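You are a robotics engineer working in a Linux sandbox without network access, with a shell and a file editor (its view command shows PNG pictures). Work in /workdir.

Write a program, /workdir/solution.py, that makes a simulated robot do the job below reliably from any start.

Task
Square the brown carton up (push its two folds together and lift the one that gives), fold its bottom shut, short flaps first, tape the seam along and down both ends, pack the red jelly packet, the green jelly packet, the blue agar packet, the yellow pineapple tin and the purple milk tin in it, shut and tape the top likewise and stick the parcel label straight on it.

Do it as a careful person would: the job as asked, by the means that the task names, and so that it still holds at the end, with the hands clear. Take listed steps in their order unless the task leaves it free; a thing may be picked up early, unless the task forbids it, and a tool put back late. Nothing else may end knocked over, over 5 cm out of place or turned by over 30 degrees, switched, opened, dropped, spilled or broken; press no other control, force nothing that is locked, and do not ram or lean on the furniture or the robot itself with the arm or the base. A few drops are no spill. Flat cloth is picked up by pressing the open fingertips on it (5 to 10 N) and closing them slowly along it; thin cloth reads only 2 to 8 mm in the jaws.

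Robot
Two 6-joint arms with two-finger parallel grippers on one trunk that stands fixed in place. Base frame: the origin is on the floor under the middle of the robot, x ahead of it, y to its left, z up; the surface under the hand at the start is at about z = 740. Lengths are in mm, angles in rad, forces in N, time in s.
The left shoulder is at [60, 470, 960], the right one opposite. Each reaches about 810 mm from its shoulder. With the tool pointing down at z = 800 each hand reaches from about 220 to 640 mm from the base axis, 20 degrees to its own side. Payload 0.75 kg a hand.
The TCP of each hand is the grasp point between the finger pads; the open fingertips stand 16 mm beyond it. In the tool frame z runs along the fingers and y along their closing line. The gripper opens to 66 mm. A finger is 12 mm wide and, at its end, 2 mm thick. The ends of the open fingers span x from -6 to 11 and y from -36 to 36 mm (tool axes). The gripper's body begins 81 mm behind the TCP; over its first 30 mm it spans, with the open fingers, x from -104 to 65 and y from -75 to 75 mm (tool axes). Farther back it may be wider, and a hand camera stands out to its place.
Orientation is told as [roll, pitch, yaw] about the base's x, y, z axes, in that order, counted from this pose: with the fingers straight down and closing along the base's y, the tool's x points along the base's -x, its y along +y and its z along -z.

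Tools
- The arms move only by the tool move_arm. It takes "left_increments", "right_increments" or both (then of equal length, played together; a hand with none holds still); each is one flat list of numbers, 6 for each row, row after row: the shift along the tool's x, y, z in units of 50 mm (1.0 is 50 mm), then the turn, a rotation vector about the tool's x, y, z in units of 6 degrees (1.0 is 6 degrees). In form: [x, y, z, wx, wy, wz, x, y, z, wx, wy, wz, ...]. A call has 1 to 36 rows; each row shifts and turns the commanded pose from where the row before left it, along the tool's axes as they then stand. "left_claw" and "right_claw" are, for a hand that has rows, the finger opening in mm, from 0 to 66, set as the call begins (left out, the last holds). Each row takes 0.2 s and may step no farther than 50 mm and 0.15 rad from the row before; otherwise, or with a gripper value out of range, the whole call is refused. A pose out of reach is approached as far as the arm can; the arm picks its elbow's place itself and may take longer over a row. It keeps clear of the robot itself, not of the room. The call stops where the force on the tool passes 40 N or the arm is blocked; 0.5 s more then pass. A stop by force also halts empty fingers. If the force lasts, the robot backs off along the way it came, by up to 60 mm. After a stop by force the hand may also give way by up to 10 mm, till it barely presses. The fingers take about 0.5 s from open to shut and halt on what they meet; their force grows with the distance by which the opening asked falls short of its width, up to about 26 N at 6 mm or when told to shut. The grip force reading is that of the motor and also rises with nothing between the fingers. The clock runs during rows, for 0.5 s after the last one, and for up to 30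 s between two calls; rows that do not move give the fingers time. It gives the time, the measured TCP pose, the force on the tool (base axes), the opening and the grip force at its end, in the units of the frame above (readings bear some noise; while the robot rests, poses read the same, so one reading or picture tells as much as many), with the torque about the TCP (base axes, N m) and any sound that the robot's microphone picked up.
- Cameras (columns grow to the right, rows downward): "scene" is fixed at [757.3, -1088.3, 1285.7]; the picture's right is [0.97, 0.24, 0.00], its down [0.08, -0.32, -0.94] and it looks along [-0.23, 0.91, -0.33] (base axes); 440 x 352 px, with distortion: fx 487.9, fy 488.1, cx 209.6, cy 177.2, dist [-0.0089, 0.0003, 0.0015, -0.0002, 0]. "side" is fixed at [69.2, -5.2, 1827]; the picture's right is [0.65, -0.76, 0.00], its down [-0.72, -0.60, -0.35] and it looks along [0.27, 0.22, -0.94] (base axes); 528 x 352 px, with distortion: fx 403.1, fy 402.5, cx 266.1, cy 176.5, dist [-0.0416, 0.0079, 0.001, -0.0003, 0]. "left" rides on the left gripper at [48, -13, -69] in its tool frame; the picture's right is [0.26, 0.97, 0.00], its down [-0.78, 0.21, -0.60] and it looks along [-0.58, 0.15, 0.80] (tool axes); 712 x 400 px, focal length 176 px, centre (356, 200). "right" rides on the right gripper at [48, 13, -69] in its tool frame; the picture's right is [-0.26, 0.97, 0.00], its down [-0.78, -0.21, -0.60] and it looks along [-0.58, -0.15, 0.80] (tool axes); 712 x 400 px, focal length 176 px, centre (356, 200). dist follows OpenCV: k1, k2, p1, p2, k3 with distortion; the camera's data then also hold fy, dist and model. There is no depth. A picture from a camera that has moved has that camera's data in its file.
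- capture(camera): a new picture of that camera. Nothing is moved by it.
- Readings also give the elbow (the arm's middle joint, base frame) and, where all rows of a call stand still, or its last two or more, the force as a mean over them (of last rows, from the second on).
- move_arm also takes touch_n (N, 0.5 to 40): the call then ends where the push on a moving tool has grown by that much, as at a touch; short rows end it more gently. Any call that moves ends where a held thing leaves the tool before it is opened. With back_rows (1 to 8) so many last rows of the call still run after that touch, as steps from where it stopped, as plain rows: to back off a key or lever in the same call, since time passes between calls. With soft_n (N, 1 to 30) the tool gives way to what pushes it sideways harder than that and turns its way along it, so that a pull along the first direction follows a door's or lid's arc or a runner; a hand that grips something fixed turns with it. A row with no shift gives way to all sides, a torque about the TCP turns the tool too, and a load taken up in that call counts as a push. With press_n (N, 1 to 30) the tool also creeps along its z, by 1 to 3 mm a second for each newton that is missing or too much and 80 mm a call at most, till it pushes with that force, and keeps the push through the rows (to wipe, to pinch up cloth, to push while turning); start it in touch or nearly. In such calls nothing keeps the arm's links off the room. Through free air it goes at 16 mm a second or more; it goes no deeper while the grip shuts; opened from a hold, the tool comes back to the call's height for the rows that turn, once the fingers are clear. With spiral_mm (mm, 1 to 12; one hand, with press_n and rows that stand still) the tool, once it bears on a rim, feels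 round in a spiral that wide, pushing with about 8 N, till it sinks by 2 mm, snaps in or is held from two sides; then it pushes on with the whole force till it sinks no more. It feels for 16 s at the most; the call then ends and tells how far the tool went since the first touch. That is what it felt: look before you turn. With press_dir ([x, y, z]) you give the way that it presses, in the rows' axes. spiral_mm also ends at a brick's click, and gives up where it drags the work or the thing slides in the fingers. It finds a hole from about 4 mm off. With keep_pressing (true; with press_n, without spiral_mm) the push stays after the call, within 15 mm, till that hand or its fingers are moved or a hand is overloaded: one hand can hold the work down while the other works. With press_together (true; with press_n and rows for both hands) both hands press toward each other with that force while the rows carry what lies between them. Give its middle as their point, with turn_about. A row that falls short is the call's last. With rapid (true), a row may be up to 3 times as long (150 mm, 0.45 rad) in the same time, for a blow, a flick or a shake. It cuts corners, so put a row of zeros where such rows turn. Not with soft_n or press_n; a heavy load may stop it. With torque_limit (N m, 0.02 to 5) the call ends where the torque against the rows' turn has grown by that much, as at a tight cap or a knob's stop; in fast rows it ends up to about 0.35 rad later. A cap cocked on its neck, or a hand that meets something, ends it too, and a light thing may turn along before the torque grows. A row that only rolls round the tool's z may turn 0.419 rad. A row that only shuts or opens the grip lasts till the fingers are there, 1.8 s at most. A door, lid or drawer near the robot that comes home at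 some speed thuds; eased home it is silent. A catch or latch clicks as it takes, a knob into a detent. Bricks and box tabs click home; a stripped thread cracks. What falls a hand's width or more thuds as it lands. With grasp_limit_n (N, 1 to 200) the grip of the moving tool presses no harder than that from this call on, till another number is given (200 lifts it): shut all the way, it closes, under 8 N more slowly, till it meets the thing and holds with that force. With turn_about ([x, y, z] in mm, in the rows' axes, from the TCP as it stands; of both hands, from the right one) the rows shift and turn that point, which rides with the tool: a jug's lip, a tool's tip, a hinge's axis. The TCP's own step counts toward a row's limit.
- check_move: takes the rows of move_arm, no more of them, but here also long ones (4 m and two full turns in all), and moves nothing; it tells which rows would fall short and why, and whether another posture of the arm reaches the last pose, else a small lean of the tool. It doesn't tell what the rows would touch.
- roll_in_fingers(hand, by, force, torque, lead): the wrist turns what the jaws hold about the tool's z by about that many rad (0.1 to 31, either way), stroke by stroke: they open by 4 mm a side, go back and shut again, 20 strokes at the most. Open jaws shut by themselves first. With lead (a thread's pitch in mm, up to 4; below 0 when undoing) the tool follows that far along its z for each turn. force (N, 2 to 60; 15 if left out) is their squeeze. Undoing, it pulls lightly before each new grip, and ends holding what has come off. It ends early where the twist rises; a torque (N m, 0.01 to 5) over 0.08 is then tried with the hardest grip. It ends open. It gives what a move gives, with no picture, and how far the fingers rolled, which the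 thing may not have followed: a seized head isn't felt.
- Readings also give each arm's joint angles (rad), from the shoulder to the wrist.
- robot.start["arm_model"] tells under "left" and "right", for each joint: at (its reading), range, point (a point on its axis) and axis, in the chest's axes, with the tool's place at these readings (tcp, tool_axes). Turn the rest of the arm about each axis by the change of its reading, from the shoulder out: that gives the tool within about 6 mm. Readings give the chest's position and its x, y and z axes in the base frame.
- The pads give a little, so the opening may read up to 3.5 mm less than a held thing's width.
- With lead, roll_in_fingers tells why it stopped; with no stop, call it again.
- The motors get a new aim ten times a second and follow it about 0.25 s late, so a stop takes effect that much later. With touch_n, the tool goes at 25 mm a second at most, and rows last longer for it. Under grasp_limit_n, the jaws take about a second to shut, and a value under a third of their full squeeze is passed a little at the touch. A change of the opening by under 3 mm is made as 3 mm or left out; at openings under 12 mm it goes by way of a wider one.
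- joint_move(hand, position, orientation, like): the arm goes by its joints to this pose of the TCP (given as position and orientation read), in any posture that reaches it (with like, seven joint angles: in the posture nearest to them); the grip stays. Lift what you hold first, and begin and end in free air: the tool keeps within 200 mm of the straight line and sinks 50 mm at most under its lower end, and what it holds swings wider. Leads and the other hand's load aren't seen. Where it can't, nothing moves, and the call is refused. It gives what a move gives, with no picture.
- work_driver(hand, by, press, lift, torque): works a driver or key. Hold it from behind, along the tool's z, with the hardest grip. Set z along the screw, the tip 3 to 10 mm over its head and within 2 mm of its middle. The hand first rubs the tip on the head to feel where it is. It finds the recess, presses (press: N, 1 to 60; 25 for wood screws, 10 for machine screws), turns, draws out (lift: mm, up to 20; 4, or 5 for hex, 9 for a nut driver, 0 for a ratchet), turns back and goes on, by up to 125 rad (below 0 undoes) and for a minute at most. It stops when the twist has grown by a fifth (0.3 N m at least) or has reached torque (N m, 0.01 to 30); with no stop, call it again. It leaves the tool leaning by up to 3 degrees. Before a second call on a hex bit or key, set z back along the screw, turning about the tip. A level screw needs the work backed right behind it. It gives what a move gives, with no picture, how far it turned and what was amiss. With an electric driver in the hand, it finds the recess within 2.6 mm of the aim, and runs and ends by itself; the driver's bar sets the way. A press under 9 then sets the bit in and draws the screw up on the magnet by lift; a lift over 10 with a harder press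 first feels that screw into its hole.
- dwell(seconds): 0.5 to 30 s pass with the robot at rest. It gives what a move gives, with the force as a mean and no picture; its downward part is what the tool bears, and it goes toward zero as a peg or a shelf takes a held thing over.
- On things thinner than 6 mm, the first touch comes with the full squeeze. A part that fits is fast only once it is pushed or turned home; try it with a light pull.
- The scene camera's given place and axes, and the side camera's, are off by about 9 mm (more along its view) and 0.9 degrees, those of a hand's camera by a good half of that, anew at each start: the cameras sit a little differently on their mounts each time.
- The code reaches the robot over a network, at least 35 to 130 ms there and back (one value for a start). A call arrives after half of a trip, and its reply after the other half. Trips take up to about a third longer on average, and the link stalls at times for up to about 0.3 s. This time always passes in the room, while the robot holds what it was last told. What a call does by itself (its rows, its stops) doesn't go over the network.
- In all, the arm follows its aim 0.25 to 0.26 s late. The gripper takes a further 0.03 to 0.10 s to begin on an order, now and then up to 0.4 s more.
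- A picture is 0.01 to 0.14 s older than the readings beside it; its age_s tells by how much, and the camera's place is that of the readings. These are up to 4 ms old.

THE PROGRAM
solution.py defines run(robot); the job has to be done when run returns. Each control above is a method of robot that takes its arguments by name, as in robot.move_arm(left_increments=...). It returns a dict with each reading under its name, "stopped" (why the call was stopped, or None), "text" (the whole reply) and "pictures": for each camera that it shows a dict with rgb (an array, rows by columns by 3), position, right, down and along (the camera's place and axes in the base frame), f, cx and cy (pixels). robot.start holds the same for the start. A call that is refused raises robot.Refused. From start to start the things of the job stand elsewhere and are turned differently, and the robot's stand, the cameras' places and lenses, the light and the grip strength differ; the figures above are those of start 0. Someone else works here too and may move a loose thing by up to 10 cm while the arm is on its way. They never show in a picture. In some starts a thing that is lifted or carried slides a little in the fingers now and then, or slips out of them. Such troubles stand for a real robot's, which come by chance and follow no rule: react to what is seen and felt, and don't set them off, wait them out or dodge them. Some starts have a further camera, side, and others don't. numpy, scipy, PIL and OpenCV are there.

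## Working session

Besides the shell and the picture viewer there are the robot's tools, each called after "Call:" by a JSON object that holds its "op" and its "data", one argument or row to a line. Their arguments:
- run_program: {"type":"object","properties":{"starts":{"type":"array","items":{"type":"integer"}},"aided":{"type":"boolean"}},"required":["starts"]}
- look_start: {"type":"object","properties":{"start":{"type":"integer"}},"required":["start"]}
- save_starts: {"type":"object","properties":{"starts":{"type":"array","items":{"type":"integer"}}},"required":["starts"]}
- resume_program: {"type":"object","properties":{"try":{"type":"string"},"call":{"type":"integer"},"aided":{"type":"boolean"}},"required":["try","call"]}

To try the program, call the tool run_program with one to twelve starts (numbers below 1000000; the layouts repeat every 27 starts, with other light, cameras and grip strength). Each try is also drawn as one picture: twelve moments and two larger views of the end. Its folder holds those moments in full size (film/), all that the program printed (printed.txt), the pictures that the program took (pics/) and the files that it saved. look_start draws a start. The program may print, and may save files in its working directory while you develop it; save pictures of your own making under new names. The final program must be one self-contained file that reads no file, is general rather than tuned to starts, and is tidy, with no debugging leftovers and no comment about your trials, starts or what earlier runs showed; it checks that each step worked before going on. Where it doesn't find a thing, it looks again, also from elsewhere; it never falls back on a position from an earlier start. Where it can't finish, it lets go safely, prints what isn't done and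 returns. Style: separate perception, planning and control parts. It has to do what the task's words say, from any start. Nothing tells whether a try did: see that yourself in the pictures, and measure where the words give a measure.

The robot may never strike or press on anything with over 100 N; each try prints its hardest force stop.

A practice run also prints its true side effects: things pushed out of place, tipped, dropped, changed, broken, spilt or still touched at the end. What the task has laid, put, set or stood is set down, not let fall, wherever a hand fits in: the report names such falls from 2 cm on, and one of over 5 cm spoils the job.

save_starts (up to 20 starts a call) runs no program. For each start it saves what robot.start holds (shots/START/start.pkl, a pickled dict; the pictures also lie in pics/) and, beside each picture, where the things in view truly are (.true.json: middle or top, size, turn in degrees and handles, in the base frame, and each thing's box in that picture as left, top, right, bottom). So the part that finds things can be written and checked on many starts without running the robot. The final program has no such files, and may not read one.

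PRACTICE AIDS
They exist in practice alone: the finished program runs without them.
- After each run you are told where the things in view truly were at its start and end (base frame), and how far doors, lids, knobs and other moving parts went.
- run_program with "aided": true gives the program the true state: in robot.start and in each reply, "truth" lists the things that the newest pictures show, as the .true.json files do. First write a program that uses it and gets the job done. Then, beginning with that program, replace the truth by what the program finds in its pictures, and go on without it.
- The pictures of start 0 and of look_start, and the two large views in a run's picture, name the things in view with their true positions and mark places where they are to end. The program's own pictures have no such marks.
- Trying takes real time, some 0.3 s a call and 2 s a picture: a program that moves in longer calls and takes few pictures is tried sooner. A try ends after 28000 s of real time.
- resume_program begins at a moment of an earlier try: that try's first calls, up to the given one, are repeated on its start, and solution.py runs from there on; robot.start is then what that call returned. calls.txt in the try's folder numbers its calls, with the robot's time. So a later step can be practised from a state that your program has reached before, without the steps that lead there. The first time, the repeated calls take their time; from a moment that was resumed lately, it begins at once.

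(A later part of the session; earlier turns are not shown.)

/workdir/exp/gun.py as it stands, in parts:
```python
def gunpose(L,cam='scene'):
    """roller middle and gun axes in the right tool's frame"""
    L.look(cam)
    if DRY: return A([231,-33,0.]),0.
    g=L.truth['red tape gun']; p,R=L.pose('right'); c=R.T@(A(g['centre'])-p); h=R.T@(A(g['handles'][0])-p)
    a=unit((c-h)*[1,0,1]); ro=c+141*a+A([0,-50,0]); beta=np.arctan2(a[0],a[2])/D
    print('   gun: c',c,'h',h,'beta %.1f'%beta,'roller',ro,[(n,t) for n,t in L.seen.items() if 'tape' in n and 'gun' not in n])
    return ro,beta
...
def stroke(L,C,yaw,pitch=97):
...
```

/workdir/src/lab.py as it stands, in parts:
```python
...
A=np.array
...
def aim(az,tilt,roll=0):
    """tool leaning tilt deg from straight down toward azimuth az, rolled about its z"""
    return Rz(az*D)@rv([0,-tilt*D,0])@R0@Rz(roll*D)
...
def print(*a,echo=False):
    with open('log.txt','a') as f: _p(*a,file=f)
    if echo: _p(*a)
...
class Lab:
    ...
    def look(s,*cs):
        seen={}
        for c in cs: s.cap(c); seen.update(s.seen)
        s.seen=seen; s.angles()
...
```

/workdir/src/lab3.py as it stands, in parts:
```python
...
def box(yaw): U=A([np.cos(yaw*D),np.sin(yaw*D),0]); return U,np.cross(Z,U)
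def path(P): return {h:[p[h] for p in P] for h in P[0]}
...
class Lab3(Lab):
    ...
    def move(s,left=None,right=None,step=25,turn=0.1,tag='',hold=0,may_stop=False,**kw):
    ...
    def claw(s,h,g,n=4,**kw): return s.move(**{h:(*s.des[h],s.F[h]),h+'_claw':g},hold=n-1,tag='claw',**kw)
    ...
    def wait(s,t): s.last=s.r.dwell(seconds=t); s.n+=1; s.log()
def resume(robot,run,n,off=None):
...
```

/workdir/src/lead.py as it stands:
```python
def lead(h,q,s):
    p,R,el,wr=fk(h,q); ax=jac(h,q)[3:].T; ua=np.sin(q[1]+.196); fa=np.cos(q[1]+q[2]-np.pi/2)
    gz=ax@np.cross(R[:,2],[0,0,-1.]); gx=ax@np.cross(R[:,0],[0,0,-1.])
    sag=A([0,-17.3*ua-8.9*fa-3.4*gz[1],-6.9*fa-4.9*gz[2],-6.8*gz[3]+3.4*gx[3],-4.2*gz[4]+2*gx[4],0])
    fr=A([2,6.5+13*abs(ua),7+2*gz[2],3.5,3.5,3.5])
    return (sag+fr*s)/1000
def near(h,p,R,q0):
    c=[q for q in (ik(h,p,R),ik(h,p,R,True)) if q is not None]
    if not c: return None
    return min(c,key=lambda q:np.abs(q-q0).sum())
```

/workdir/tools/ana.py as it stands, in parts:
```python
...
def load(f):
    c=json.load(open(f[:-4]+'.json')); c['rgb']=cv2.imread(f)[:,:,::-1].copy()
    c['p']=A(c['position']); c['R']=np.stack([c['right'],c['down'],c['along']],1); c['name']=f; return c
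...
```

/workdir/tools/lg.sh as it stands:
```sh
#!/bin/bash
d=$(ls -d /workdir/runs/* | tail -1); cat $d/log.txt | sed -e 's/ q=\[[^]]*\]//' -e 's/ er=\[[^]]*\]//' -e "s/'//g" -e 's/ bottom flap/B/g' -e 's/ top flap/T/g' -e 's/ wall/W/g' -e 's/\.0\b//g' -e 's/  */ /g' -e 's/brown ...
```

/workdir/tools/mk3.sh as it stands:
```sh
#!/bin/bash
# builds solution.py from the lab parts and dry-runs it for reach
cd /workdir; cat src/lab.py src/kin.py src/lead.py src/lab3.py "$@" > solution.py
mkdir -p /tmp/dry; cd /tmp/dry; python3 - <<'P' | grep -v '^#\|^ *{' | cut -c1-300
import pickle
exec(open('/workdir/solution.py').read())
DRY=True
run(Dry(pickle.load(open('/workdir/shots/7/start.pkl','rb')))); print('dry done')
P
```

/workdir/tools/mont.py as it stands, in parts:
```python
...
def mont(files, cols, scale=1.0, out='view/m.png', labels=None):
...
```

Call:
{"op": "resume_program", "data": {
  "try": "034_start7",
  "call": 104,
  "aided": true
}}

```text
start 7: the program ran to its end; ended at 169 s after 17 calls; force stops 0; side effects: pc carton back bottom is still touched; pc carton front bottom is still touched; pc gun is still touched; picture: runs/039_start7/film.png
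truly, at the start (base frame, mm): brown carton middle [440.0, -13.0, 742.0], turned -96.0 degrees; red jelly packet middle [299.0, 198.0, 755.0], turned -99.0 degrees; brown carton inside top [401.0, -9.0, 818.0], turned -96.0 degrees; green jelly packet middle [414.0, 221.0, 755.0], turned -92.0 degrees; blue agar packet middle [407.0, 323.0, 752.0], turned -88.0 degrees; yellow pineapple tin middle [320.0, 332.0, 758.0], turned -97.0 degrees; purple milk tin middle [369.0, -496.0, 757.0], turned -90.0 degrees; parcel label middle [583.0, 287.0, 815.0], turned -105.0 degrees; brown carton back bottom flap middle [341.0, -153.0, 751.0], turned to 0.0 degrees (shut 90.0, open 0.0); brown carton front bottom flap middle [357.0, -4.0, 742.0], turned to 0.0 degrees (shut 90.0, open 0.0); brown carton left bottom flap middle [364.0, 26.0, 748.0], turned to 0.0 degrees (shut 90.0, open 0.0); brown carton back wall middle [425.0, -162.0, 751.0], turned to 178.0 degrees (shut 90.0, open 0.0); brown carton right bottom flap middle [342.0, -183.0, 744.0], turned to -0.0 degrees (shut 90.0, open 0.0); brown carton left wall middle [444.0, 17.0, 748.0], turned to 2.0 degrees (shut 90.0, open 0.0); brown carton right wall middle [421.0, -192.0, 744.0], turned to 2.0 degrees (shut 90.0, open 0.0); brown carton back top flap middle [508.0, -171.0, 751.0], turned to 0.0 degrees (shut 90.0, open 0.0)
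truly, at the end (base frame, mm): brown carton middle [332.0, 6.0, 861.0], turned -46.0 degrees; red jelly packet middle [299.0, 198.0, 755.0], turned -99.0 degrees; brown carton inside top [388.0, 59.0, 901.0], turned -46.0 degrees; green jelly packet middle [414.0, 221.0, 755.0], turned -92.0 degrees; yellow pineapple tin middle [320.0, 332.0, 758.0], turned -97.0 degrees; purple milk tin middle [369.0, -496.0, 757.0], turned -90.0 degrees; parcel label middle [583.0, 287.0, 815.0], turned -105.0 degrees; brown carton back bottom flap middle [411.0, 91.0, 907.0], turned to 90.3 degrees (shut 90.0, open 0.0); brown carton front bottom flap middle [360.0, 33.0, 907.0], turned to 90.3 degrees (shut 90.0, open 0.0); brown carton left bottom flap middle [339.0, 112.0, 903.0], turned to 90.2 degrees (shut 90.0, open 0.0); brown carton right bottom flap middle [432.0, 11.0, 903.0], turned to 90.1 degrees (shut 90.0, open 0.0); brown carton left wall middle [311.0, 139.0, 861.0], turned to 92.4 degrees (shut 90.0, open 0.0); red tape gun middle [449.0, -26.0, 1062.0], turned -46.0 degrees; brown carton right wall middle [460.0, -15.0, 861.0], turned to 92.4 degrees (shut 90.0, open 0.0); brown carton back top flap middle [438.0, 117.0, 778.0], turned to 1.2 degrees (shut 90.0, open 0.0); brown carton front top flap middle [332.0, 6.0, 778.0], turned to -0.2 degrees (shut 90.0, open 0.0)
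truly, parts that move: brown carton back bottom flap turns from 90 (shut) to 0 (open) degrees: 0 at the start, 0 to 90.3 on the way, 90.3 at the end; brown carton front bottom flap turns from 90 (shut) to 0 (open) degrees: 0 at the start, 0 to 90.3 on the way, 90.3 at the end; brown carton left bottom flap turns from 90 (shut) to 0 (open) degrees: 0 at the start, 0 to 90.2 on the way, 90.2 at the end; brown carton back wall turns from 90 (shut) to 0 (open) degrees: 178 at the start, 178 to 178 on the way, 178 at the end; brown carton right bottom flap turns from 90 (shut) to 0 (open) degrees: -0 at the start, -0 to 90.1 on the way, 90.1 at the end; brown carton left wall turns from 90 (shut) to 0 (open) degrees: 2 at the start, 2 to 92.4 on the way, 92.4 at the end; brown carton right wall turns from 90 (shut) to 0 (open) degrees: 2 at the start, 2 to 92.4 on the way, 92.4 at the end; brown carton back top flap turns from 90 (shut) to 0 (open) degrees: 0 at the start, 0 to 1.2 on the way, 1.2 at the end
```

```bash
cd /workdir; tools/lg.sh | cut -c1-330; python3 - <<'E'
import cv2,glob,sys
sys.path.insert(0,'tools'); from mont import mont
d=sorted(glob.glob('runs/*'))[-1]
a=[cv2.imread(f)[::-1,::-1][60:330,230:530] for f in sorted(glob.glob(d+'/pics/*left.png'))[-5:]]
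b=[cv2.resize(cv2.imread(f)[0:180,130:330],None,fx=1.5,fy=1.5) for f in sorted(glob.glob(d+'/pics/*scene.png'))[-5:]]
mont(a+b,5,.9,'view/a.png')
E
```

```text
#105 l p=[375 74 926] e=[-1.6 -0.9 1.2] F=[ 0 0 22] g=66/0 
#106 r p=[ 459 -85 1194] e=[-7.3 0. 5.7] F=[-5 -6 -5] g=22/27 
 roller [ 90.8 -8.9 966. ] lean 24.2 (hand 24.1) side 2.3 box [387. 59.1] -46 90 [90.3, 90.3] [] T -0.31077117947224286
#109 r p=[ 460 -84 1159] e=[-6.6 1.5 5.1] F=[-1 1 1] g=22/27 
#110 r p=[ 462 -85 1151] e=[-4.4 -0.3 3.9] F=[ 0 0 10] g=22/27 heard:rip
 roller [ 91.4 -9.7 921. ] lean 24.2 (hand 24.2) side 1.8 box [387. 59.1] -46 90 [90.3, 90.3] [] T 0.3644662031712716
#113 r p=[ 500 -134 1136] e=[ 2.2 -9.2 -10.3] F=[ 3 3 -3] g=22/27 
 roller [183.4 -25.3 898.6] lean 16.7 (hand 17.5) side 0.3 box [387. 59.1] -46 90 [90.3, 90.3] [] T -0.19134363370210133
#116 r p=[ 500 -132 1181] e=[-3.9 1. 2.2] F=[ 4 3 -7] g=22/27 
 roller [154.2 -14.2 951.8] lean 23.5 (hand 23.6) side 1.9 box [387. 59.1] -46 90 [90.3, 90.3] [] T -0.323821765356742
#119 r p=[ 418 -29 1157] e=[-4.1 -1. 5.4] F=[-4 -6 -4] g=22/27 heard:snap
 roller [199.9 -20.3 947. ] lean -20.2 (hand -19.8) side 2 box [387. 59.1] -46 90 [90.3, 90.3] [] T 0.0487643416749054
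```

View /workdir/view/a.png

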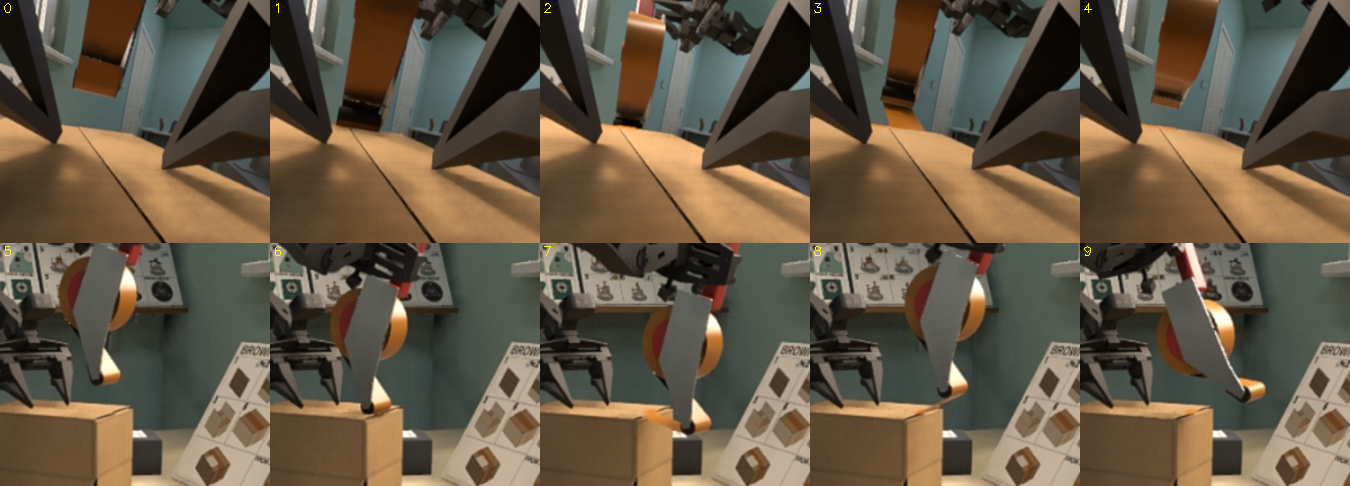

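```bash
cd /workdir; python3 - <<'E'
import cv2,glob,sys
sys.path.insert(0,'tools'); from mont import mont
d=sorted(glob.glob('runs/*'))[-1]
a=[cv2.resize(cv2.imread(f)[::-1,::-1][130:250,270:400],None,fx=2.6,fy=2.6,interpolation=cv2.INTER_CUBIC) for f in sorted(glob.glob(d+'/pics/*left.png'))[-4:]]
b=[cv2.resize(cv2.imread(f)[70:150,180:300],None,fx=2.8,fy=2.8,interpolation=cv2.INTER_CUBIC) for f in sorted(glob.glob(d+'/pics/*scene.png'))[-4:]]
mont(a+b,4,1,'view/a.png')
import pickle
f=open(d+'/state.pkl','rb')
while True:
    try: k,c,r=pickle.load(f)
    except EOFError: break
    if k in(110,119): print([l for l in r['text'].split('\n') if 'hear' in l])
E
```

```text
['heard: rip']
['heard: snap']
```

View /workdir/view/a.png

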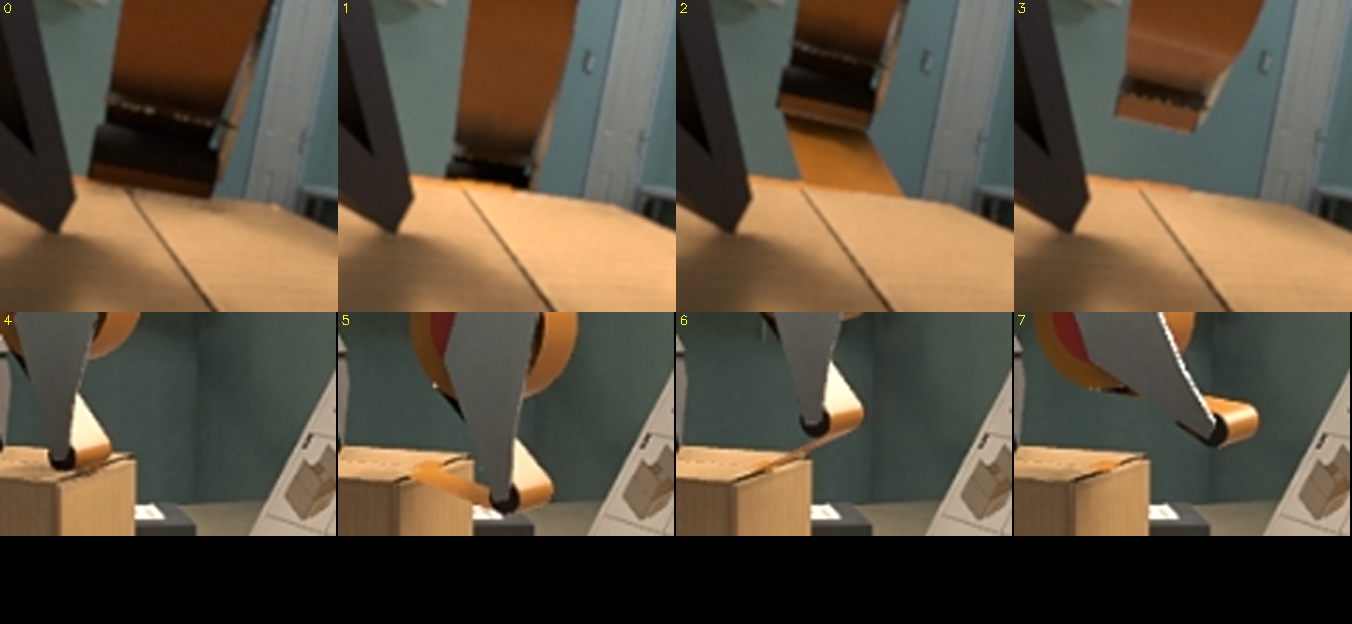

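```bash
cd /workdir; cat > exp/g5.py <<'E'
DRY=False
def job(robot):
    L=resume(robot,38,105)
    C=A([422,8,0.]); yaw=-52; U,V=box(yaw)
    at,lk=stroke(L,C,yaw)
    L.move(right=[((450,-320,1130),aim(38,97)),((400,-200,1130),aim(38,97)),at(0,900,0,v=-150),at(-150,900,0,v=-150),at(-150,870,0,v=-60),at(-145,850,-20)]); lk('scene')
    for f in (1,2.5,4,5.5,7):
        L.move(right=at(-121,850,-20,f),step=4,hold=3); lk('scene')
    L.move(right=at(-121,885,-20,4,1),step=4); lk('scene')
    L.move(right=at(-121,918,-20,3,1),step=4); lk('scene')
    L.move(right=[at(-114,924,-10,3,0),at(-100,922,0,2,-3),at(-80,920,10,2,-8)],step=4); lk('scene','side')
E
tools/mk3.sh exp/gun.py exp/g5.py
```

```text
dry done
```

Call:
{"op": "resume_program", "data": {
  "try": "038_start7",
  "call": 105,
  "aided": true
}}

```text
start 7: the program ran to its end; ended at 179 s after 20 calls; force stops 0; side effects: pc carton back bottom is still touched; pc carton front bottom is still touched; pc gun is still touched; picture: runs/040_start7/film.png
truly, at the start (base frame, mm): brown carton middle [440.0, -13.0, 742.0], turned -96.0 degrees; red jelly packet middle [299.0, 198.0, 755.0], turned -99.0 degrees; brown carton inside top [401.0, -9.0, 818.0], turned -96.0 degrees; green jelly packet middle [414.0, 221.0, 755.0], turned -92.0 degrees; blue agar packet middle [407.0, 323.0, 752.0], turned -88.0 degrees; yellow pineapple tin middle [320.0, 332.0, 758.0], turned -97.0 degrees; purple milk tin middle [369.0, -496.0, 757.0], turned -90.0 degrees; parcel label middle [583.0, 287.0, 815.0], turned -105.0 degrees; brown carton back bottom flap middle [341.0, -153.0, 751.0], turned to 0.0 degrees (shut 90.0, open 0.0); brown carton front bottom flap middle [357.0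, -4.0, 742.0], turned to 0.0 degrees (shut 90.0, open 0.0); brown carton left bottom flap middle [364.0, 26.0, 748.0], turned to 0.0 degrees (shut 90.0, open 0.0); brown carton back wall middle [425.0, -162.0, 751.0], turned to 178.0 degrees (shut 90.0, open 0.0); brown carton right bottom flap middle [342.0, -183.0, 744.0], turned to -0.0 degrees (shut 90.0, open 0.0); brown carton left wall middle [444.0, 17.0, 748.0], turned to 2.0 degrees (shut 90.0, open 0.0); brown carton right wall middle [421.0, -192.0, 744.0], turned to 2.0 degrees (shut 90.0, open 0.0); brown carton back top flap middle [508.0, -171.0, 751.0], turned to 0.0 degrees (shut 90.0, open 0.0)
truly, at the end (base frame, mm): brown carton middle [362.0, -39.0, 861.0], turned -52.0 degrees; red jelly packet middle [299.0, 198.0, 755.0], turned -99.0 degrees; brown carton inside top [422.0, 8.0, 901.0], turned -52.0 degrees; green jelly packet middle [414.0, 221.0, 755.0], turned -92.0 degrees; blue agar packet middle [407.0, 323.0, 752.0], turned -88.0 degrees; yellow pineapple tin middle [320.0, 332.0, 758.0], turned -97.0 degrees; purple milk tin middle [369.0, -496.0, 757.0], turned -90.0 degrees; parcel label middle [583.0, 287.0, 815.0], turned -105.0 degrees; brown carton back bottom flap middle [454.0, 30.0, 907.0], turned to 90.5 degrees (shut 90.0, open 0.0); brown carton right bottom flap middle [466.0, -47.0, 901.0], turned to 92.8 degrees (shut 90.0, open 0.0); brown carton front bottom flap middle [392.0, -16.0, 907.0], turned to 90.4 degrees (shut 90.0, open 0.0); brown carton left bottom flap middle [381.0, 61.0, 902.0], turned to 92.2 degrees (shut 90.0, open 0.0); brown carton right wall middle [489.0, -77.0, 861.0], turned to 89.1 degrees (shut 90.0, open 0.0); red tape gun middle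 [355.0, 84.0, 1067.0], turned 140.0 degrees; brown carton left wall middle [358.0, 91.0, 861.0], turned to 89.1 degrees (shut 90.0, open 0.0); brown carton back top flap middle [484.0, 53.0, 778.0], turned to 1.2 degrees (shut 90.0, open 0.0)
truly, parts that move: brown carton back bottom flap turns from 90 (shut) to 0 (open) degrees: 0 at the start, 0 to 90.5 on the way, 90.5 at the end; brown carton front bottom flap turns from 90 (shut) to 0 (open) degrees: 0 at the start, 0 to 90.4 on the way, 90.4 at the end; brown carton left bottom flap turns from 90 (shut) to 0 (open) degrees: 0 at the start, 0 to 92.2 on the way, 92.2 at the end; brown carton back wall turns from 90 (shut) to 0 (open) degrees: 178 at the start, 178 to 178 on the way, 178 at the end; brown carton right bottom flap turns from 90 (shut) to 0 (open) degrees: -0 at the start, -0 to 92.8 on the way, 92.8 at the end; brown carton left wall turns from 90 (shut) to 0 (open) degrees: 2 at the start, 2 to 89.3 on the way, 89.1 at the end; brown carton right wall turns from 90 (shut) to 0 (open) degrees: 2 at the start, 2 to 89.3 on the way, 89.1 at the end; brown carton back top flap turns from 90 (shut) to 0 (open) degrees: 0 at the start, 0 to 1.3 on the way, 1.2 at the end
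```

```bash
cd /workdir; tools/lg.sh | cut -c1-330
```

```text
#106 r p=[ 243 196 1063] e=[-2.5 -0.8 1.9] F=[ -1 -12 -3] g=22/27 
 roller [-146.1 3.2 852. ] lean -20.2 (hand -20) side 1.2 box [422.3 8.1] -52 90 [90.3, 90.3] [] T 0.060331231100902466
#108 r p=[ 257 178 1058] e=[-2.9 0.6 -3.1] F=[ 1 15 -8] g=22/27 
 roller [-120.9 2.6 847.8] lean -20.7 (hand -20.6) side 0.8 box [422.3 8.1] -52 90 [90.3, 90.3] [] T 0.2883747569982347
#110 r p=[ 258 177 1059] e=[-1.9 -0. -2.7] F=[-1 12 -8] g=22/27 
 roller [-119.3 2.8 848. ] lean -20.8 (hand -20.8) side 0.8 box [422.3 8.1] -52 90 [90.3, 90.3] [] T 0.5063081388204816
#112 r p=[ 263 176 1059] e=[ 2.7 -1.6 -2.1] F=[-1 11 -8] g=22/26 
 roller [-121. 4.7 845. ] lean -19 (hand -21.5) side 0.6 box [422.3 8.1] -52 90 [90.3, 90.3] [] T 0.5604827551681274
#114 r p=[ 269 174 1058] e=[ 8.4 -3.7 -3.3] F=[ 0 15 -8] g=23/27 
 roller [-120.5 7.8 841.9] lean -17.7 (hand -23) side 0.9 box [422.3 8.1] -52 90 [90.3, 90.3] [] T 0.6890343086085298
#116 r p=[ 275 171 1059] e=[14.8 -6. -2.4] F=[ 0 14 -8] g=24/27 
 roller [-121.1 11.4 838.2] lean -16 (hand -24.4) side 0.7 box [422.3 8.1] -52 90 [90.3, 90.3] [] T 0.6607120840030435
#118 r p=[ 276 171 1097] e=[15.8 -6.3 0.7] F=[ 0 4 -11] g=24/27 
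 roller [-120.5 12.2 876.2] lean -16 (hand -24.5) side 0.7 box [422.3 8.1] -52 90 [90.3, 90.3] [] T 0.23566586970403064
#120 r p=[ 271 172 1131] e=[10.8 -5.6 2.1] F=[ 0 5 -9] g=23/27 
 roller [-111.4 1.7 916.3] lean -19.2 (hand -24.3) side -1 box [422.3 8.1] -52 90 [90.3, 90.3] [] T 0.13051484254752146
#123 r p=[ 358 46 1164] e=[-2.1 -3.9 4.6] F=[1 7 4] g=22/27 
 roller [-71.3 -9.9 920.5] lean 8 (hand 7.6) side -1.4 box [422.3 8.1] -52 90 [90.5, 90.4] [] T 0.1255841605233981
```

```bash
cd /workdir; python3 - <<'E'
import cv2,glob,sys
sys.path.insert(0,'tools'); from mont import mont
d=sorted(glob.glob('runs/*'))[-1]
b=[cv2.resize(cv2.imread(f)[40:170,90:230],None,fx=2.4,fy=2.4,interpolation=cv2.INTER_CUBIC) for f in sorted(glob.glob(d+'/pics/*scene.png'))[-3:]]
a=[cv2.resize(cv2.imread(f)[110:240,230:370],None,fx=2.4,fy=2.4,interpolation=cv2.INTER_CUBIC) for f in sorted(glob.glob(d+'/pics/*side.png'))[-1:]]
mont(b+a,4,1,'view/a.png')
E
```

```text
(no output)
```

View /workdir/view/a.png

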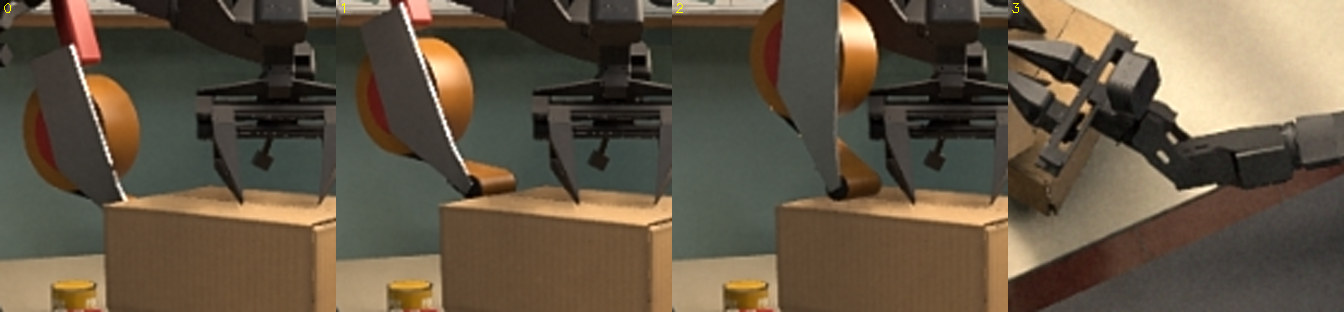

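```bash
cd /workdir; tail -1 runs/040*/calls.txt; cat > exp/g7.py <<'E'
DRY=False
def job(robot):
    L=resume(robot,40,125)
    C=A([422,8,0.]); yaw=-52; U,V=box(yaw)
    at,lk=stroke(L,C,yaw)
    def rip(): return DRY is False and L.last.get('heard')
    for lean in (8,-20,22):
        L.move(right=[at(-90,945,lean,v=8)],step=10)
        L.move(right=[at(-90,921,lean,v=8)],step=5)
        for f in (3,6,9,12,16,20):
            L.move(right=at(-90,920,lean,f*np.tan((8-lean)*D)*.6,-f,v=8),hold=2,tag=f'{lean} f{f}')
            if rip(): break
        lk('scene')
        if rip() or True:
            L.move(right=[at(-90,940,lean,v=8)],step=5,tag='up')
            L.move(right=[at(-90,980,lean-10,v=8)],step=5,tag='up2')
            L.move(right=[at(-90,1010,lean-20,v=8)],step=5,tag='up3'); lk('scene')
E
tools/mk3.sh exp/gun.py exp/g7.py
```

```text
125 179.0 s capture
dry done
```

Call:
{"op": "resume_program", "data": {
  "try": "040_start7",
  "call": 125,
  "aided": true
}}

```text
start 7: the program ran to its end; ended at 203 s after 17 calls; force stops 1, the hardest at 40 N; side effects: pc carton back bottom is still touched; pc carton front bottom is still touched; pc gun is still touched; picture: runs/041_start7/film.png
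truly, at the start (base frame, mm): brown carton middle [440.0, -13.0, 742.0], turned -96.0 degrees; red jelly packet middle [299.0, 198.0, 755.0], turned -99.0 degrees; brown carton inside top [401.0, -9.0, 818.0], turned -96.0 degrees; green jelly packet middle [414.0, 221.0, 755.0], turned -92.0 degrees; blue agar packet middle [407.0, 323.0, 752.0], turned -88.0 degrees; yellow pineapple tin middle [320.0, 332.0, 758.0], turned -97.0 degrees; purple milk tin middle [369.0, -496.0, 757.0], turned -90.0 degrees; parcel label middle [583.0, 287.0, 815.0], turned -105.0 degrees; brown carton back bottom flap middle [341.0, -153.0, 751.0], turned to 0.0 degrees (shut 90.0, open 0.0); brown carton front bottom flap middle [357.0, -4.0, 742.0], turned to 0.0 degrees (shut 90.0, open 0.0); brown carton left bottom flap middle [364.0, 26.0, 748.0], turned to 0.0 degrees (shut 90.0, open 0.0); brown carton back wall middle [425.0, -162.0, 751.0], turned to 178.0 degrees (shut 90.0, open 0.0); brown carton right bottom flap middle [342.0, -183.0, 744.0], turned to -0.0 degrees (shut 90.0, open 0.0); brown carton left wall middle [444.0, 17.0, 748.0], turned to 2.0 degrees (shut 90.0, open 0.0); brown carton right wall middle [421.0, -192.0, 744.0], turned to 2.0 degrees (shut 90.0, open 0.0); brown carton back top flap middle [508.0, -171.0, 751.0], turned to 0.0 degrees (shut 90.0, open 0.0)
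truly, at the end (base frame, mm): brown carton middle [362.0, -39.0, 861.0], turned -52.0 degrees; red jelly packet middle [299.0, 198.0, 755.0], turned -99.0 degrees; brown carton inside top [422.0, 8.0, 901.0], turned -52.0 degrees; green jelly packet middle [414.0, 221.0, 755.0], turned -92.0 degrees; blue agar packet middle [407.0, 323.0, 752.0], turned -88.0 degrees; yellow pineapple tin middle [320.0, 332.0, 758.0], turned -97.0 degrees; purple milk tin middle [369.0, -496.0, 757.0], turned -90.0 degrees; parcel label middle [583.0, 287.0, 815.0], turned -105.0 degrees; brown carton back bottom flap middle [454.0, 30.0, 907.0], turned to 90.4 degrees (shut 90.0, open 0.0); brown carton right bottom flap middle [465.0, -47.0, 902.0], turned to 91.1 degrees (shut 90.0, open 0.0); brown carton front bottom flap middle [392.0, -16.0, 907.0], turned to 90.4 degrees (shut 90.0, open 0.0); brown carton left bottom flap middle [380.0, 61.0, 902.0], turned to 91.4 degrees (shut 90.0, open 0.0); brown carton right wall middle [489.0, -77.0, 861.0], turned to 89.1 degrees (shut 90.0, open 0.0); red tape gun middle [292.0, 180.0, 1035.0], turned -59.0 degrees; brown carton left wall middle [357.0, 91.0, 861.0], turned to 89.1 degrees (shut 90.0, open 0.0); brown carton back top flap middle [484.0, 53.0, 778.0], turned to 1.0 degrees (shut 90.0, open 0.0)
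truly, parts that move: brown carton back bottom flap turns from 90 (shut) to 0 (open) degrees: 0 at the start, 0 to 90.5 on the way, 90.4 at the end; brown carton front bottom flap turns from 90 (shut) to 0 (open) degrees: 0 at the start, 0 to 90.4 on the way, 90.4 at the end; brown carton left bottom flap turns from 90 (shut) to 0 (open) degrees: 0 at the start, 0 to 92.4 on the way, 91.4 at the end; brown carton back wall turns from 90 (shut) to 0 (open) degrees: 178 at the start, 178 to 178 on the way, 178 at the end; brown carton right bottom flap turns from 90 (shut) to 0 (open) degrees: -0 at the start, -0 to 93.1 on the way, 91.1 at the end; brown carton left wall turns from 90 (shut) to 0 (open) degrees: 2 at the start, 2 to 89.3 on the way, 89.1 at the end; brown carton right wall turns from 90 (shut) to 0 (open) degrees: 2 at the start, 2 to 89.3 on the way, 89.1 at the end; brown carton back top flap turns from 90 (shut) to 0 (open) degrees: 0 at the start, 0 to 1.3 on the way, 1 at the end
FAULT stopped in row 4 (right hand): the force on the tool passed its limit at 40 N (the readings are from after the stop); the commanded pose is now the measured one
```

```bash
cd /workdir; tools/lg.sh | cut -c1-130
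```

```text
#126 r p=[ 349 67 1189] e=[-5.7 -2.2 4.8] F=[ -3 -10 -6] g=22/27 heard:rip
#127 r p=[ 349 68 1166] e=[-6.1 -1.5 5.6] F=[ 0 0 -1] g=22/27 
#128 8 f3 r p=[ 348 68 1164] e=[-6.5 -1.4 5. ] F=[ 0 -1 3] g=22/27 heard:rip
 roller [-94.2 -3.4 920.5] lean 8 (hand 7.5) side -1.4 box [422.3 8.1] -52 90 [90.5, 90.4] [] T -0.06304086028853777
#130 up r p=[ 349 70 1178] e=[-6.2 0.9 -1. ] F=[ 1 3 -10] g=22/27 
#131 up2 r p=[ 324 100 1220] e=[-4.9 -2.3 4.7] F=[ -3 -10 -6] g=22/27 
#132 up3 r p=[ 299 131 1239] e=[-5.6 -3.3 3.8] F=[ -3 -11 -8] g=22/28 heard:snap
 roller [ -90.8 -3.7 1010.5] lean -12 (hand -12.3) side -1.5 box [422.3 8.1] -52 90 [90.5, 90.4] [] T 0.015760215072134442
#134 r p=[ 283 155 1159] e=[-3. -2.7 3.1] F=[0 0 0] g=22/27 
#135 r p=[ 281 157 1135] e=[-4.6 -1. 3. ] F=[0 0 0] g=22/26 
#136 -20 f3 r p=[ 279 157 1135] e=[-7. -0.8 3.2] F=[ 0 -2 2] g=22/27 heard:rip
 roller [-90.4 -1.6 920.7] lean -20.6 (hand -20.5) side -1.2 box [422.3 8.1] -52 90 [90.5, 90.4] [] T -0.13716901735445547
#138 up r p=[ 282 156 1150] e=[-3.9 -1.5 -1. ] F=[ 1 3 -9] g=22/27 
#139 up2 r p=[ 260 183 1172] e=[-4.6 -2.7 2.8] F=[ -2 -13 -6] g=22/27 
#140 up3 r p=[ 241 207 1174] e=[-4.5 -3. 3.6] F=[ -2 -16 -6] g=22/28 heard:snap
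 roller [ -90.9 -1.3 1008.7] lean -39.4 (hand -39.5) side -1.1 box [422.3 8.1] -52 90 [90.5, 90.4] [] T 0.21843094187592427
#142 r p=[ 252 205 1126] e=[-138.4 181. -51.3] F=[ -2 -13 -4] g=22/27 stopped in row 4 (right hand): the force on the tool passed 
FAULT stopped in row 4 (right hand): the force on the tool passed its limit at 40 N (the readings are from after the stop); the co
```

```bash
cd /workdir; cat > exp/g7.py <<'E'
DRY=False
def job(robot):
    L=resume(robot,40,125)
    C=A([422,8,0.]); yaw=-52; U,V=box(yaw)
    at,lk=stroke(L,C,yaw)
    def rip(): return DRY is False and L.last.get('heard')
    L.wait(3); print('dwell',rip())
    L.move(right=[at(-75,935,10,v=8)],step=5,tag='up')
    L.move(right=[at(-75,1020,5,v=8)],step=10,tag='up2')
    for u,lean in ((-75,-25),(-95,-25)):
        L.move(right=[at(u,945,lean,v=8)],step=20)
        L.move(right=[at(u,926,lean,v=8)],step=5)
        for z in np.arange(923,900,-1.5):
            L.move(right=at(u,z,lean,v=8),hold=2,tag=f'z{z}'); print('      T %.2f'%(A(L.last['right_wrist_torque'])@V))
            if rip() or DRY: break
        lk('scene')
        L.move(right=[at(u,945,lean,v=8)],step=5,tag='up')
        for z in (980,990,1000,1010,1020):
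            L.move(right=[at(u,z,lean+10,v=8)],step=10,tag=f'up{z}')
            if rip(): break
E
tools/mk3.sh exp/gun.py exp/g7.py
```

```text
dwell False
      T 0.02
      T 0.02
dry done
```

Call:
{"op": "resume_program", "data": {
  "try": "040_start7",
  "call": 125,
  "aided": true
}}

```text
start 7: the program ran to its end; ended at 231 s after 39 calls; force stops 0; side effects: pc carton back bottom is still touched; pc carton front bottom is still touched; pc gun is still touched; picture: runs/042_start7/film.png
truly, at the start (base frame, mm): brown carton middle [440.0, -13.0, 742.0], turned -96.0 degrees; red jelly packet middle [299.0, 198.0, 755.0], turned -99.0 degrees; brown carton inside top [401.0, -9.0, 818.0], turned -96.0 degrees; green jelly packet middle [414.0, 221.0, 755.0], turned -92.0 degrees; blue agar packet middle [407.0, 323.0, 752.0], turned -88.0 degrees; yellow pineapple tin middle [320.0, 332.0, 758.0], turned -97.0 degrees; purple milk tin middle [369.0, -496.0, 757.0], turned -90.0 degrees; parcel label middle [583.0, 287.0, 815.0], turned -105.0 degrees; brown carton back bottom flap middle [341.0, -153.0, 751.0], turned to 0.0 degrees (shut 90.0, open 0.0); brown carton front bottom flap middle [357.0, -4.0, 742.0], turned to 0.0 degrees (shut 90.0, open 0.0); brown carton left bottom flap middle [364.0, 26.0, 748.0], turned to 0.0 degrees (shut 90.0, open 0.0); brown carton back wall middle [425.0, -162.0, 751.0], turned to 178.0 degrees (shut 90.0, open 0.0); brown carton right bottom flap middle [342.0, -183.0, 744.0], turned to -0.0 degrees (shut 90.0, open 0.0); brown carton left wall middle [444.0, 17.0, 748.0], turned to 2.0 degrees (shut 90.0, open 0.0); brown carton right wall middle [421.0, -192.0, 744.0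], turned to 2.0 degrees (shut 90.0, open 0.0); brown carton back top flap middle [508.0, -171.0, 751.0], turned to 0.0 degrees (shut 90.0, open 0.0)
truly, at the end (base frame, mm): brown carton middle [362.0, -39.0, 861.0], turned -52.0 degrees; red jelly packet middle [299.0, 198.0, 755.0], turned -99.0 degrees; brown carton inside top [422.0, 8.0, 901.0], turned -52.0 degrees; green jelly packet middle [414.0, 221.0, 755.0], turned -92.0 degrees; blue agar packet middle [407.0, 323.0, 752.0], turned -88.0 degrees; yellow pineapple tin middle [320.0, 332.0, 758.0], turned -97.0 degrees; purple milk tin middle [369.0, -496.0, 757.0], turned -90.0 degrees; parcel label middle [583.0, 287.0, 815.0], turned -105.0 degrees; brown carton back bottom flap middle [454.0, 30.0, 907.0], turned to 90.5 degrees (shut 90.0, open 0.0); brown carton right bottom flap middle [466.0, -47.0, 901.0], turned to 93.6 degrees (shut 90.0, open 0.0); brown carton front bottom flap middle [392.0, -16.0, 907.0], turned to 90.5 degrees (shut 90.0, open 0.0); brown carton left bottom flap middle [380.0, 61.0, 901.0], turned to 92.7 degrees (shut 90.0, open 0.0); brown carton back wall middle [484.0, 53.0, 861.0], turned to 90.9 degrees (shut 90.0, open 0.0); brown carton right wall middle [489.0, -77.0, 861.0], turned to 89.1 degrees (shut 90.0, open 0.0); red tape gun middle [312.0, 149.0, 1129.0], turned -62.0 degrees; brown carton left wall middle [357.0, 91.0, 861.0], turned to 89.1 degrees (shut 90.0, open 0.0)
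truly, parts that move: brown carton back bottom flap turns from 90 (shut) to 0 (open) degrees: 0 at the start, 0 to 90.5 on the way, 90.5 at the end; brown carton front bottom flap turns from 90 (shut) to 0 (open) degrees: 0 at the start, 0 to 90.5 on the way, 90.5 at the end; brown carton left bottom flap turns from 90 (shut) to 0 (open) degrees: 0 at the start, 0 to 92.7 on the way, 92.7 at the end; brown carton back wall turns from 90 (shut) to 0 (open) degrees: 178 at the start, 90.9 to 178 on the way, 90.9 at the end; brown carton right bottom flap turns from 90 (shut) to 0 (open) degrees: -0 at the start, -0 to 93.6 on the way, 93.6 at the end; brown carton left wall turns from 90 (shut) to 0 (open) degrees: 2 at the start, 2 to 89.1 on the way, 89.1 at the end; brown carton right wall turns from 90 (shut) to 0 (open) degrees: 2 at the start, 2 to 89.1 on the way, 89.1 at the end; brown carton back top flap turns from 90 (shut) to 0 (open) degrees: 0 at the start, 0 to 0 on the way, 0 at the end
```

```bash
cd /workdir; tools/lg.sh | sed -e 's/ r p=\[[^]]*\]//' -e 's/ g=[0-9/]*//' | tr '\n' '|' | cut -c1-3500
```

```text
dwell rip|#127 up e=[-5.1 -2.3 5.6] F=[-2 0 -8] |#128 up2 e=[-5.8 -2.6 5.1] F=[-4 -9 -7] heard:snap|#129 e=[-5.1 -1.5 3.9] F=[ -1 -12 -4] |#130 e=[-5.1 -0.5 3.2] F=[0 1 0] |#131 z923 e=[-5. -0.3 1.1] F=[ 1 -5 -2] | T 0.11|#132 z921.5 e=[-4.7 -0.7 2.9] F=[0 0 0] | T 0.17|#133 z920 e=[-5.9 -0.1 3.7] F=[-1 -2 0] | T 0.10|#134 z918.5 e=[-6.8 -0.2 3.9] F=[0 2 1] | T 0.08|#135 z917 e=[-6.8 -0.3 6.1] F=[ 1 -2 1] | T 0.01|#136 z915.5 e=[-8.2 -0.4 6.9] F=[0 2 1] | T -0.03|#137 z914 e=[-8.3 0. 7.3] F=[-1 1 2] | T -0.05|#138 z912.5 e=[-8.5 -0. 8.5] F=[0 1 2] | T -0.06|#139 z911 e=[-9.9 0.3 10.4] F=[-1 1 2] | T -0.06|#140 z909.5 e=[-10. 0. 11.] F=[0 1 3] heard:rip|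 T -0.12| roller [-74.6 -6.3 920.1] lean -26.4 (hand -26.7) side -1.8 box [422.3 8.1] -52 90 [90.5, 90.5] [] T -0.12238595498461553|#142 up e=[-5.5 0.2 -0.5] F=[ 0 4 -9] |#143 up980 e=[-6.2 -0.1 -4.4] F=[ 1 6 -8] |#144 up990 e=[-6.3 -0.3 -0.1] F=[ 0 4 -8] |#145 up1000 e=[-6. -0.5 0.4] F=[ 1 4 -8] |#146 up1010 e=[-6.5 -1. 0.4] F=[ 1 5 -9] heard:snap|#147 e=[-4.2 -2. 5.8] F=[ -2 -10 -4] |#148 e=[-2.8 -1.6 2.9] F=[1 1 0] |#149 z923 e=[-4.1 -0.7 0.4] F=[-1 -2 -1] | T 0.19|#150 z921.5 e=[-5.7 -0.4 1.3] F=[-1 3 0] | T 0.15|#151 z920 e=[-6.2 -0.3 2.5] F=[0 3 1] | T 0.06|#152 z918.5 e=[-7.2 0. 3.1] F=[-1 3 1] | T 0.00|#153 z917 e=[-7.4 -0.1 4. ] F=[0 3 2] | T -0.03|#154 z915.5 e=[-8.9 0.1 4.8] F=[0 3 2] | T -0.04|#155 z914 e=[-10.4 0.4 6.1] F=[-1 3 2] | T -0.10|#156 z912.5 e=[-10.3 0.2 8. ] F=[0 1 2] | T -0.13|#157 z911 e=[-10.4 0.2 8.5] F=[-2 1 2] | T -0.14|#158 z909.5 e=[-10.5 0.1 9.9] F=[0 2 3] heard:rip| T -0.14| roller [-93. -7.2 920.9] lean -26.9 (hand -27.1) side -2.1 box [422.3 8.1] -52 90 [90.5, 90.5] [] T -0.13913230646157468|#160 up e=[-4.7 -0.9 -0.9] F=[ 0 4 -9] |#161 up980 e=[-4.9 -0.2 -4.1] F=[ 2 13 -4] |#162 up990 e=[-4. -1.4 -0.2] F=[ 2 4 -8] |#163 up1000 e=[-3.6 -1.7 0.8] F=[ 0 3 -10] |#164 up1010 e=[-3.8 -2.2 0.7] F=[ 0 2 -7] heard:snap|
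```

```bash
cd /workdir; cat > exp/g8.py <<'E'
DRY=False
def job(robot):
    L=resume(robot,33,94)
    C=A([422,8,0.]); yaw=-52; U,V=box(yaw)
    def tip(u,v,z,az,tilt,F=(0,0)): R=aim(az,tilt); return (C+u*U+v*V+z*Z-R@A([0,0,16]),R,F[0]*V+F[1]*Z)
    L.move(left=[tip(40,0,918,-90,45,(0,-4)),tip(30,0,918,-108,50,(0,-4)),tip(30,0,914,-108,50,(0,-16))],step=4,turn=.05,left_claw=66)
    G=A([460,-365,740.]); a,b=box(10); G=G-17*b
    R=aim(10,0); p=G-90*a+33*Z
    L.move(right=[((380,-330,1000),aim(30,10)),(p+120*Z,R),(p+40*Z,R)],right_claw=50); L.move(right=(p,R),step=10)
    L.claw('right',0,n=8,grasp_limit_n=200)
    L.load['right']=2
    def piv(x,z,pitch,d=13): R=aim(10,pitch); return (G+x*a+z*Z-R@A([0,0,d]),R)
    L.move(right=[piv(153-243*np.cos(t*D)-t*.6,243*np.sin(t*D)+20*np.cos(t*D),0) for t in (15,30,45,60,75)],step=15)
    L.load['right']=4
    L.move(right=[piv(0,275,0),piv(-60,275,-36)]); gunpose(L)
    L.load['right']=2
    L.move(right=[piv(-153+243*np.cos(t*D)-25*np.sin(t*D),243*np.sin(t*D)+33*np.cos(t*D),-36*(t/70)**2) for t in (68,55,40,25,12,0)],step=15); gunpose(L)
    L.load['right']=0
    L.claw('right',50,n=4); gunpose(L)
    L.move(right=piv(58,21,0,0),step=10); L.claw('right',0,n=8); gunpose(L)
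    L.load['right']=2
    L.move(right=[piv(-153+211*np.cos(t*D)-13*np.sin(t*D),211*np.sin(t*D)+17*np.cos(t*D),max(0,t-45),3) for t in (15,30,45,60,75,90)],step=15)
    L.load['right']=4
    L.move(right=[piv(-100,260,45,3)]); gunpose(L); L.look('right')
E
tools/mk3.sh exp/gun.py exp/g8.py
```

```text
dry done
```

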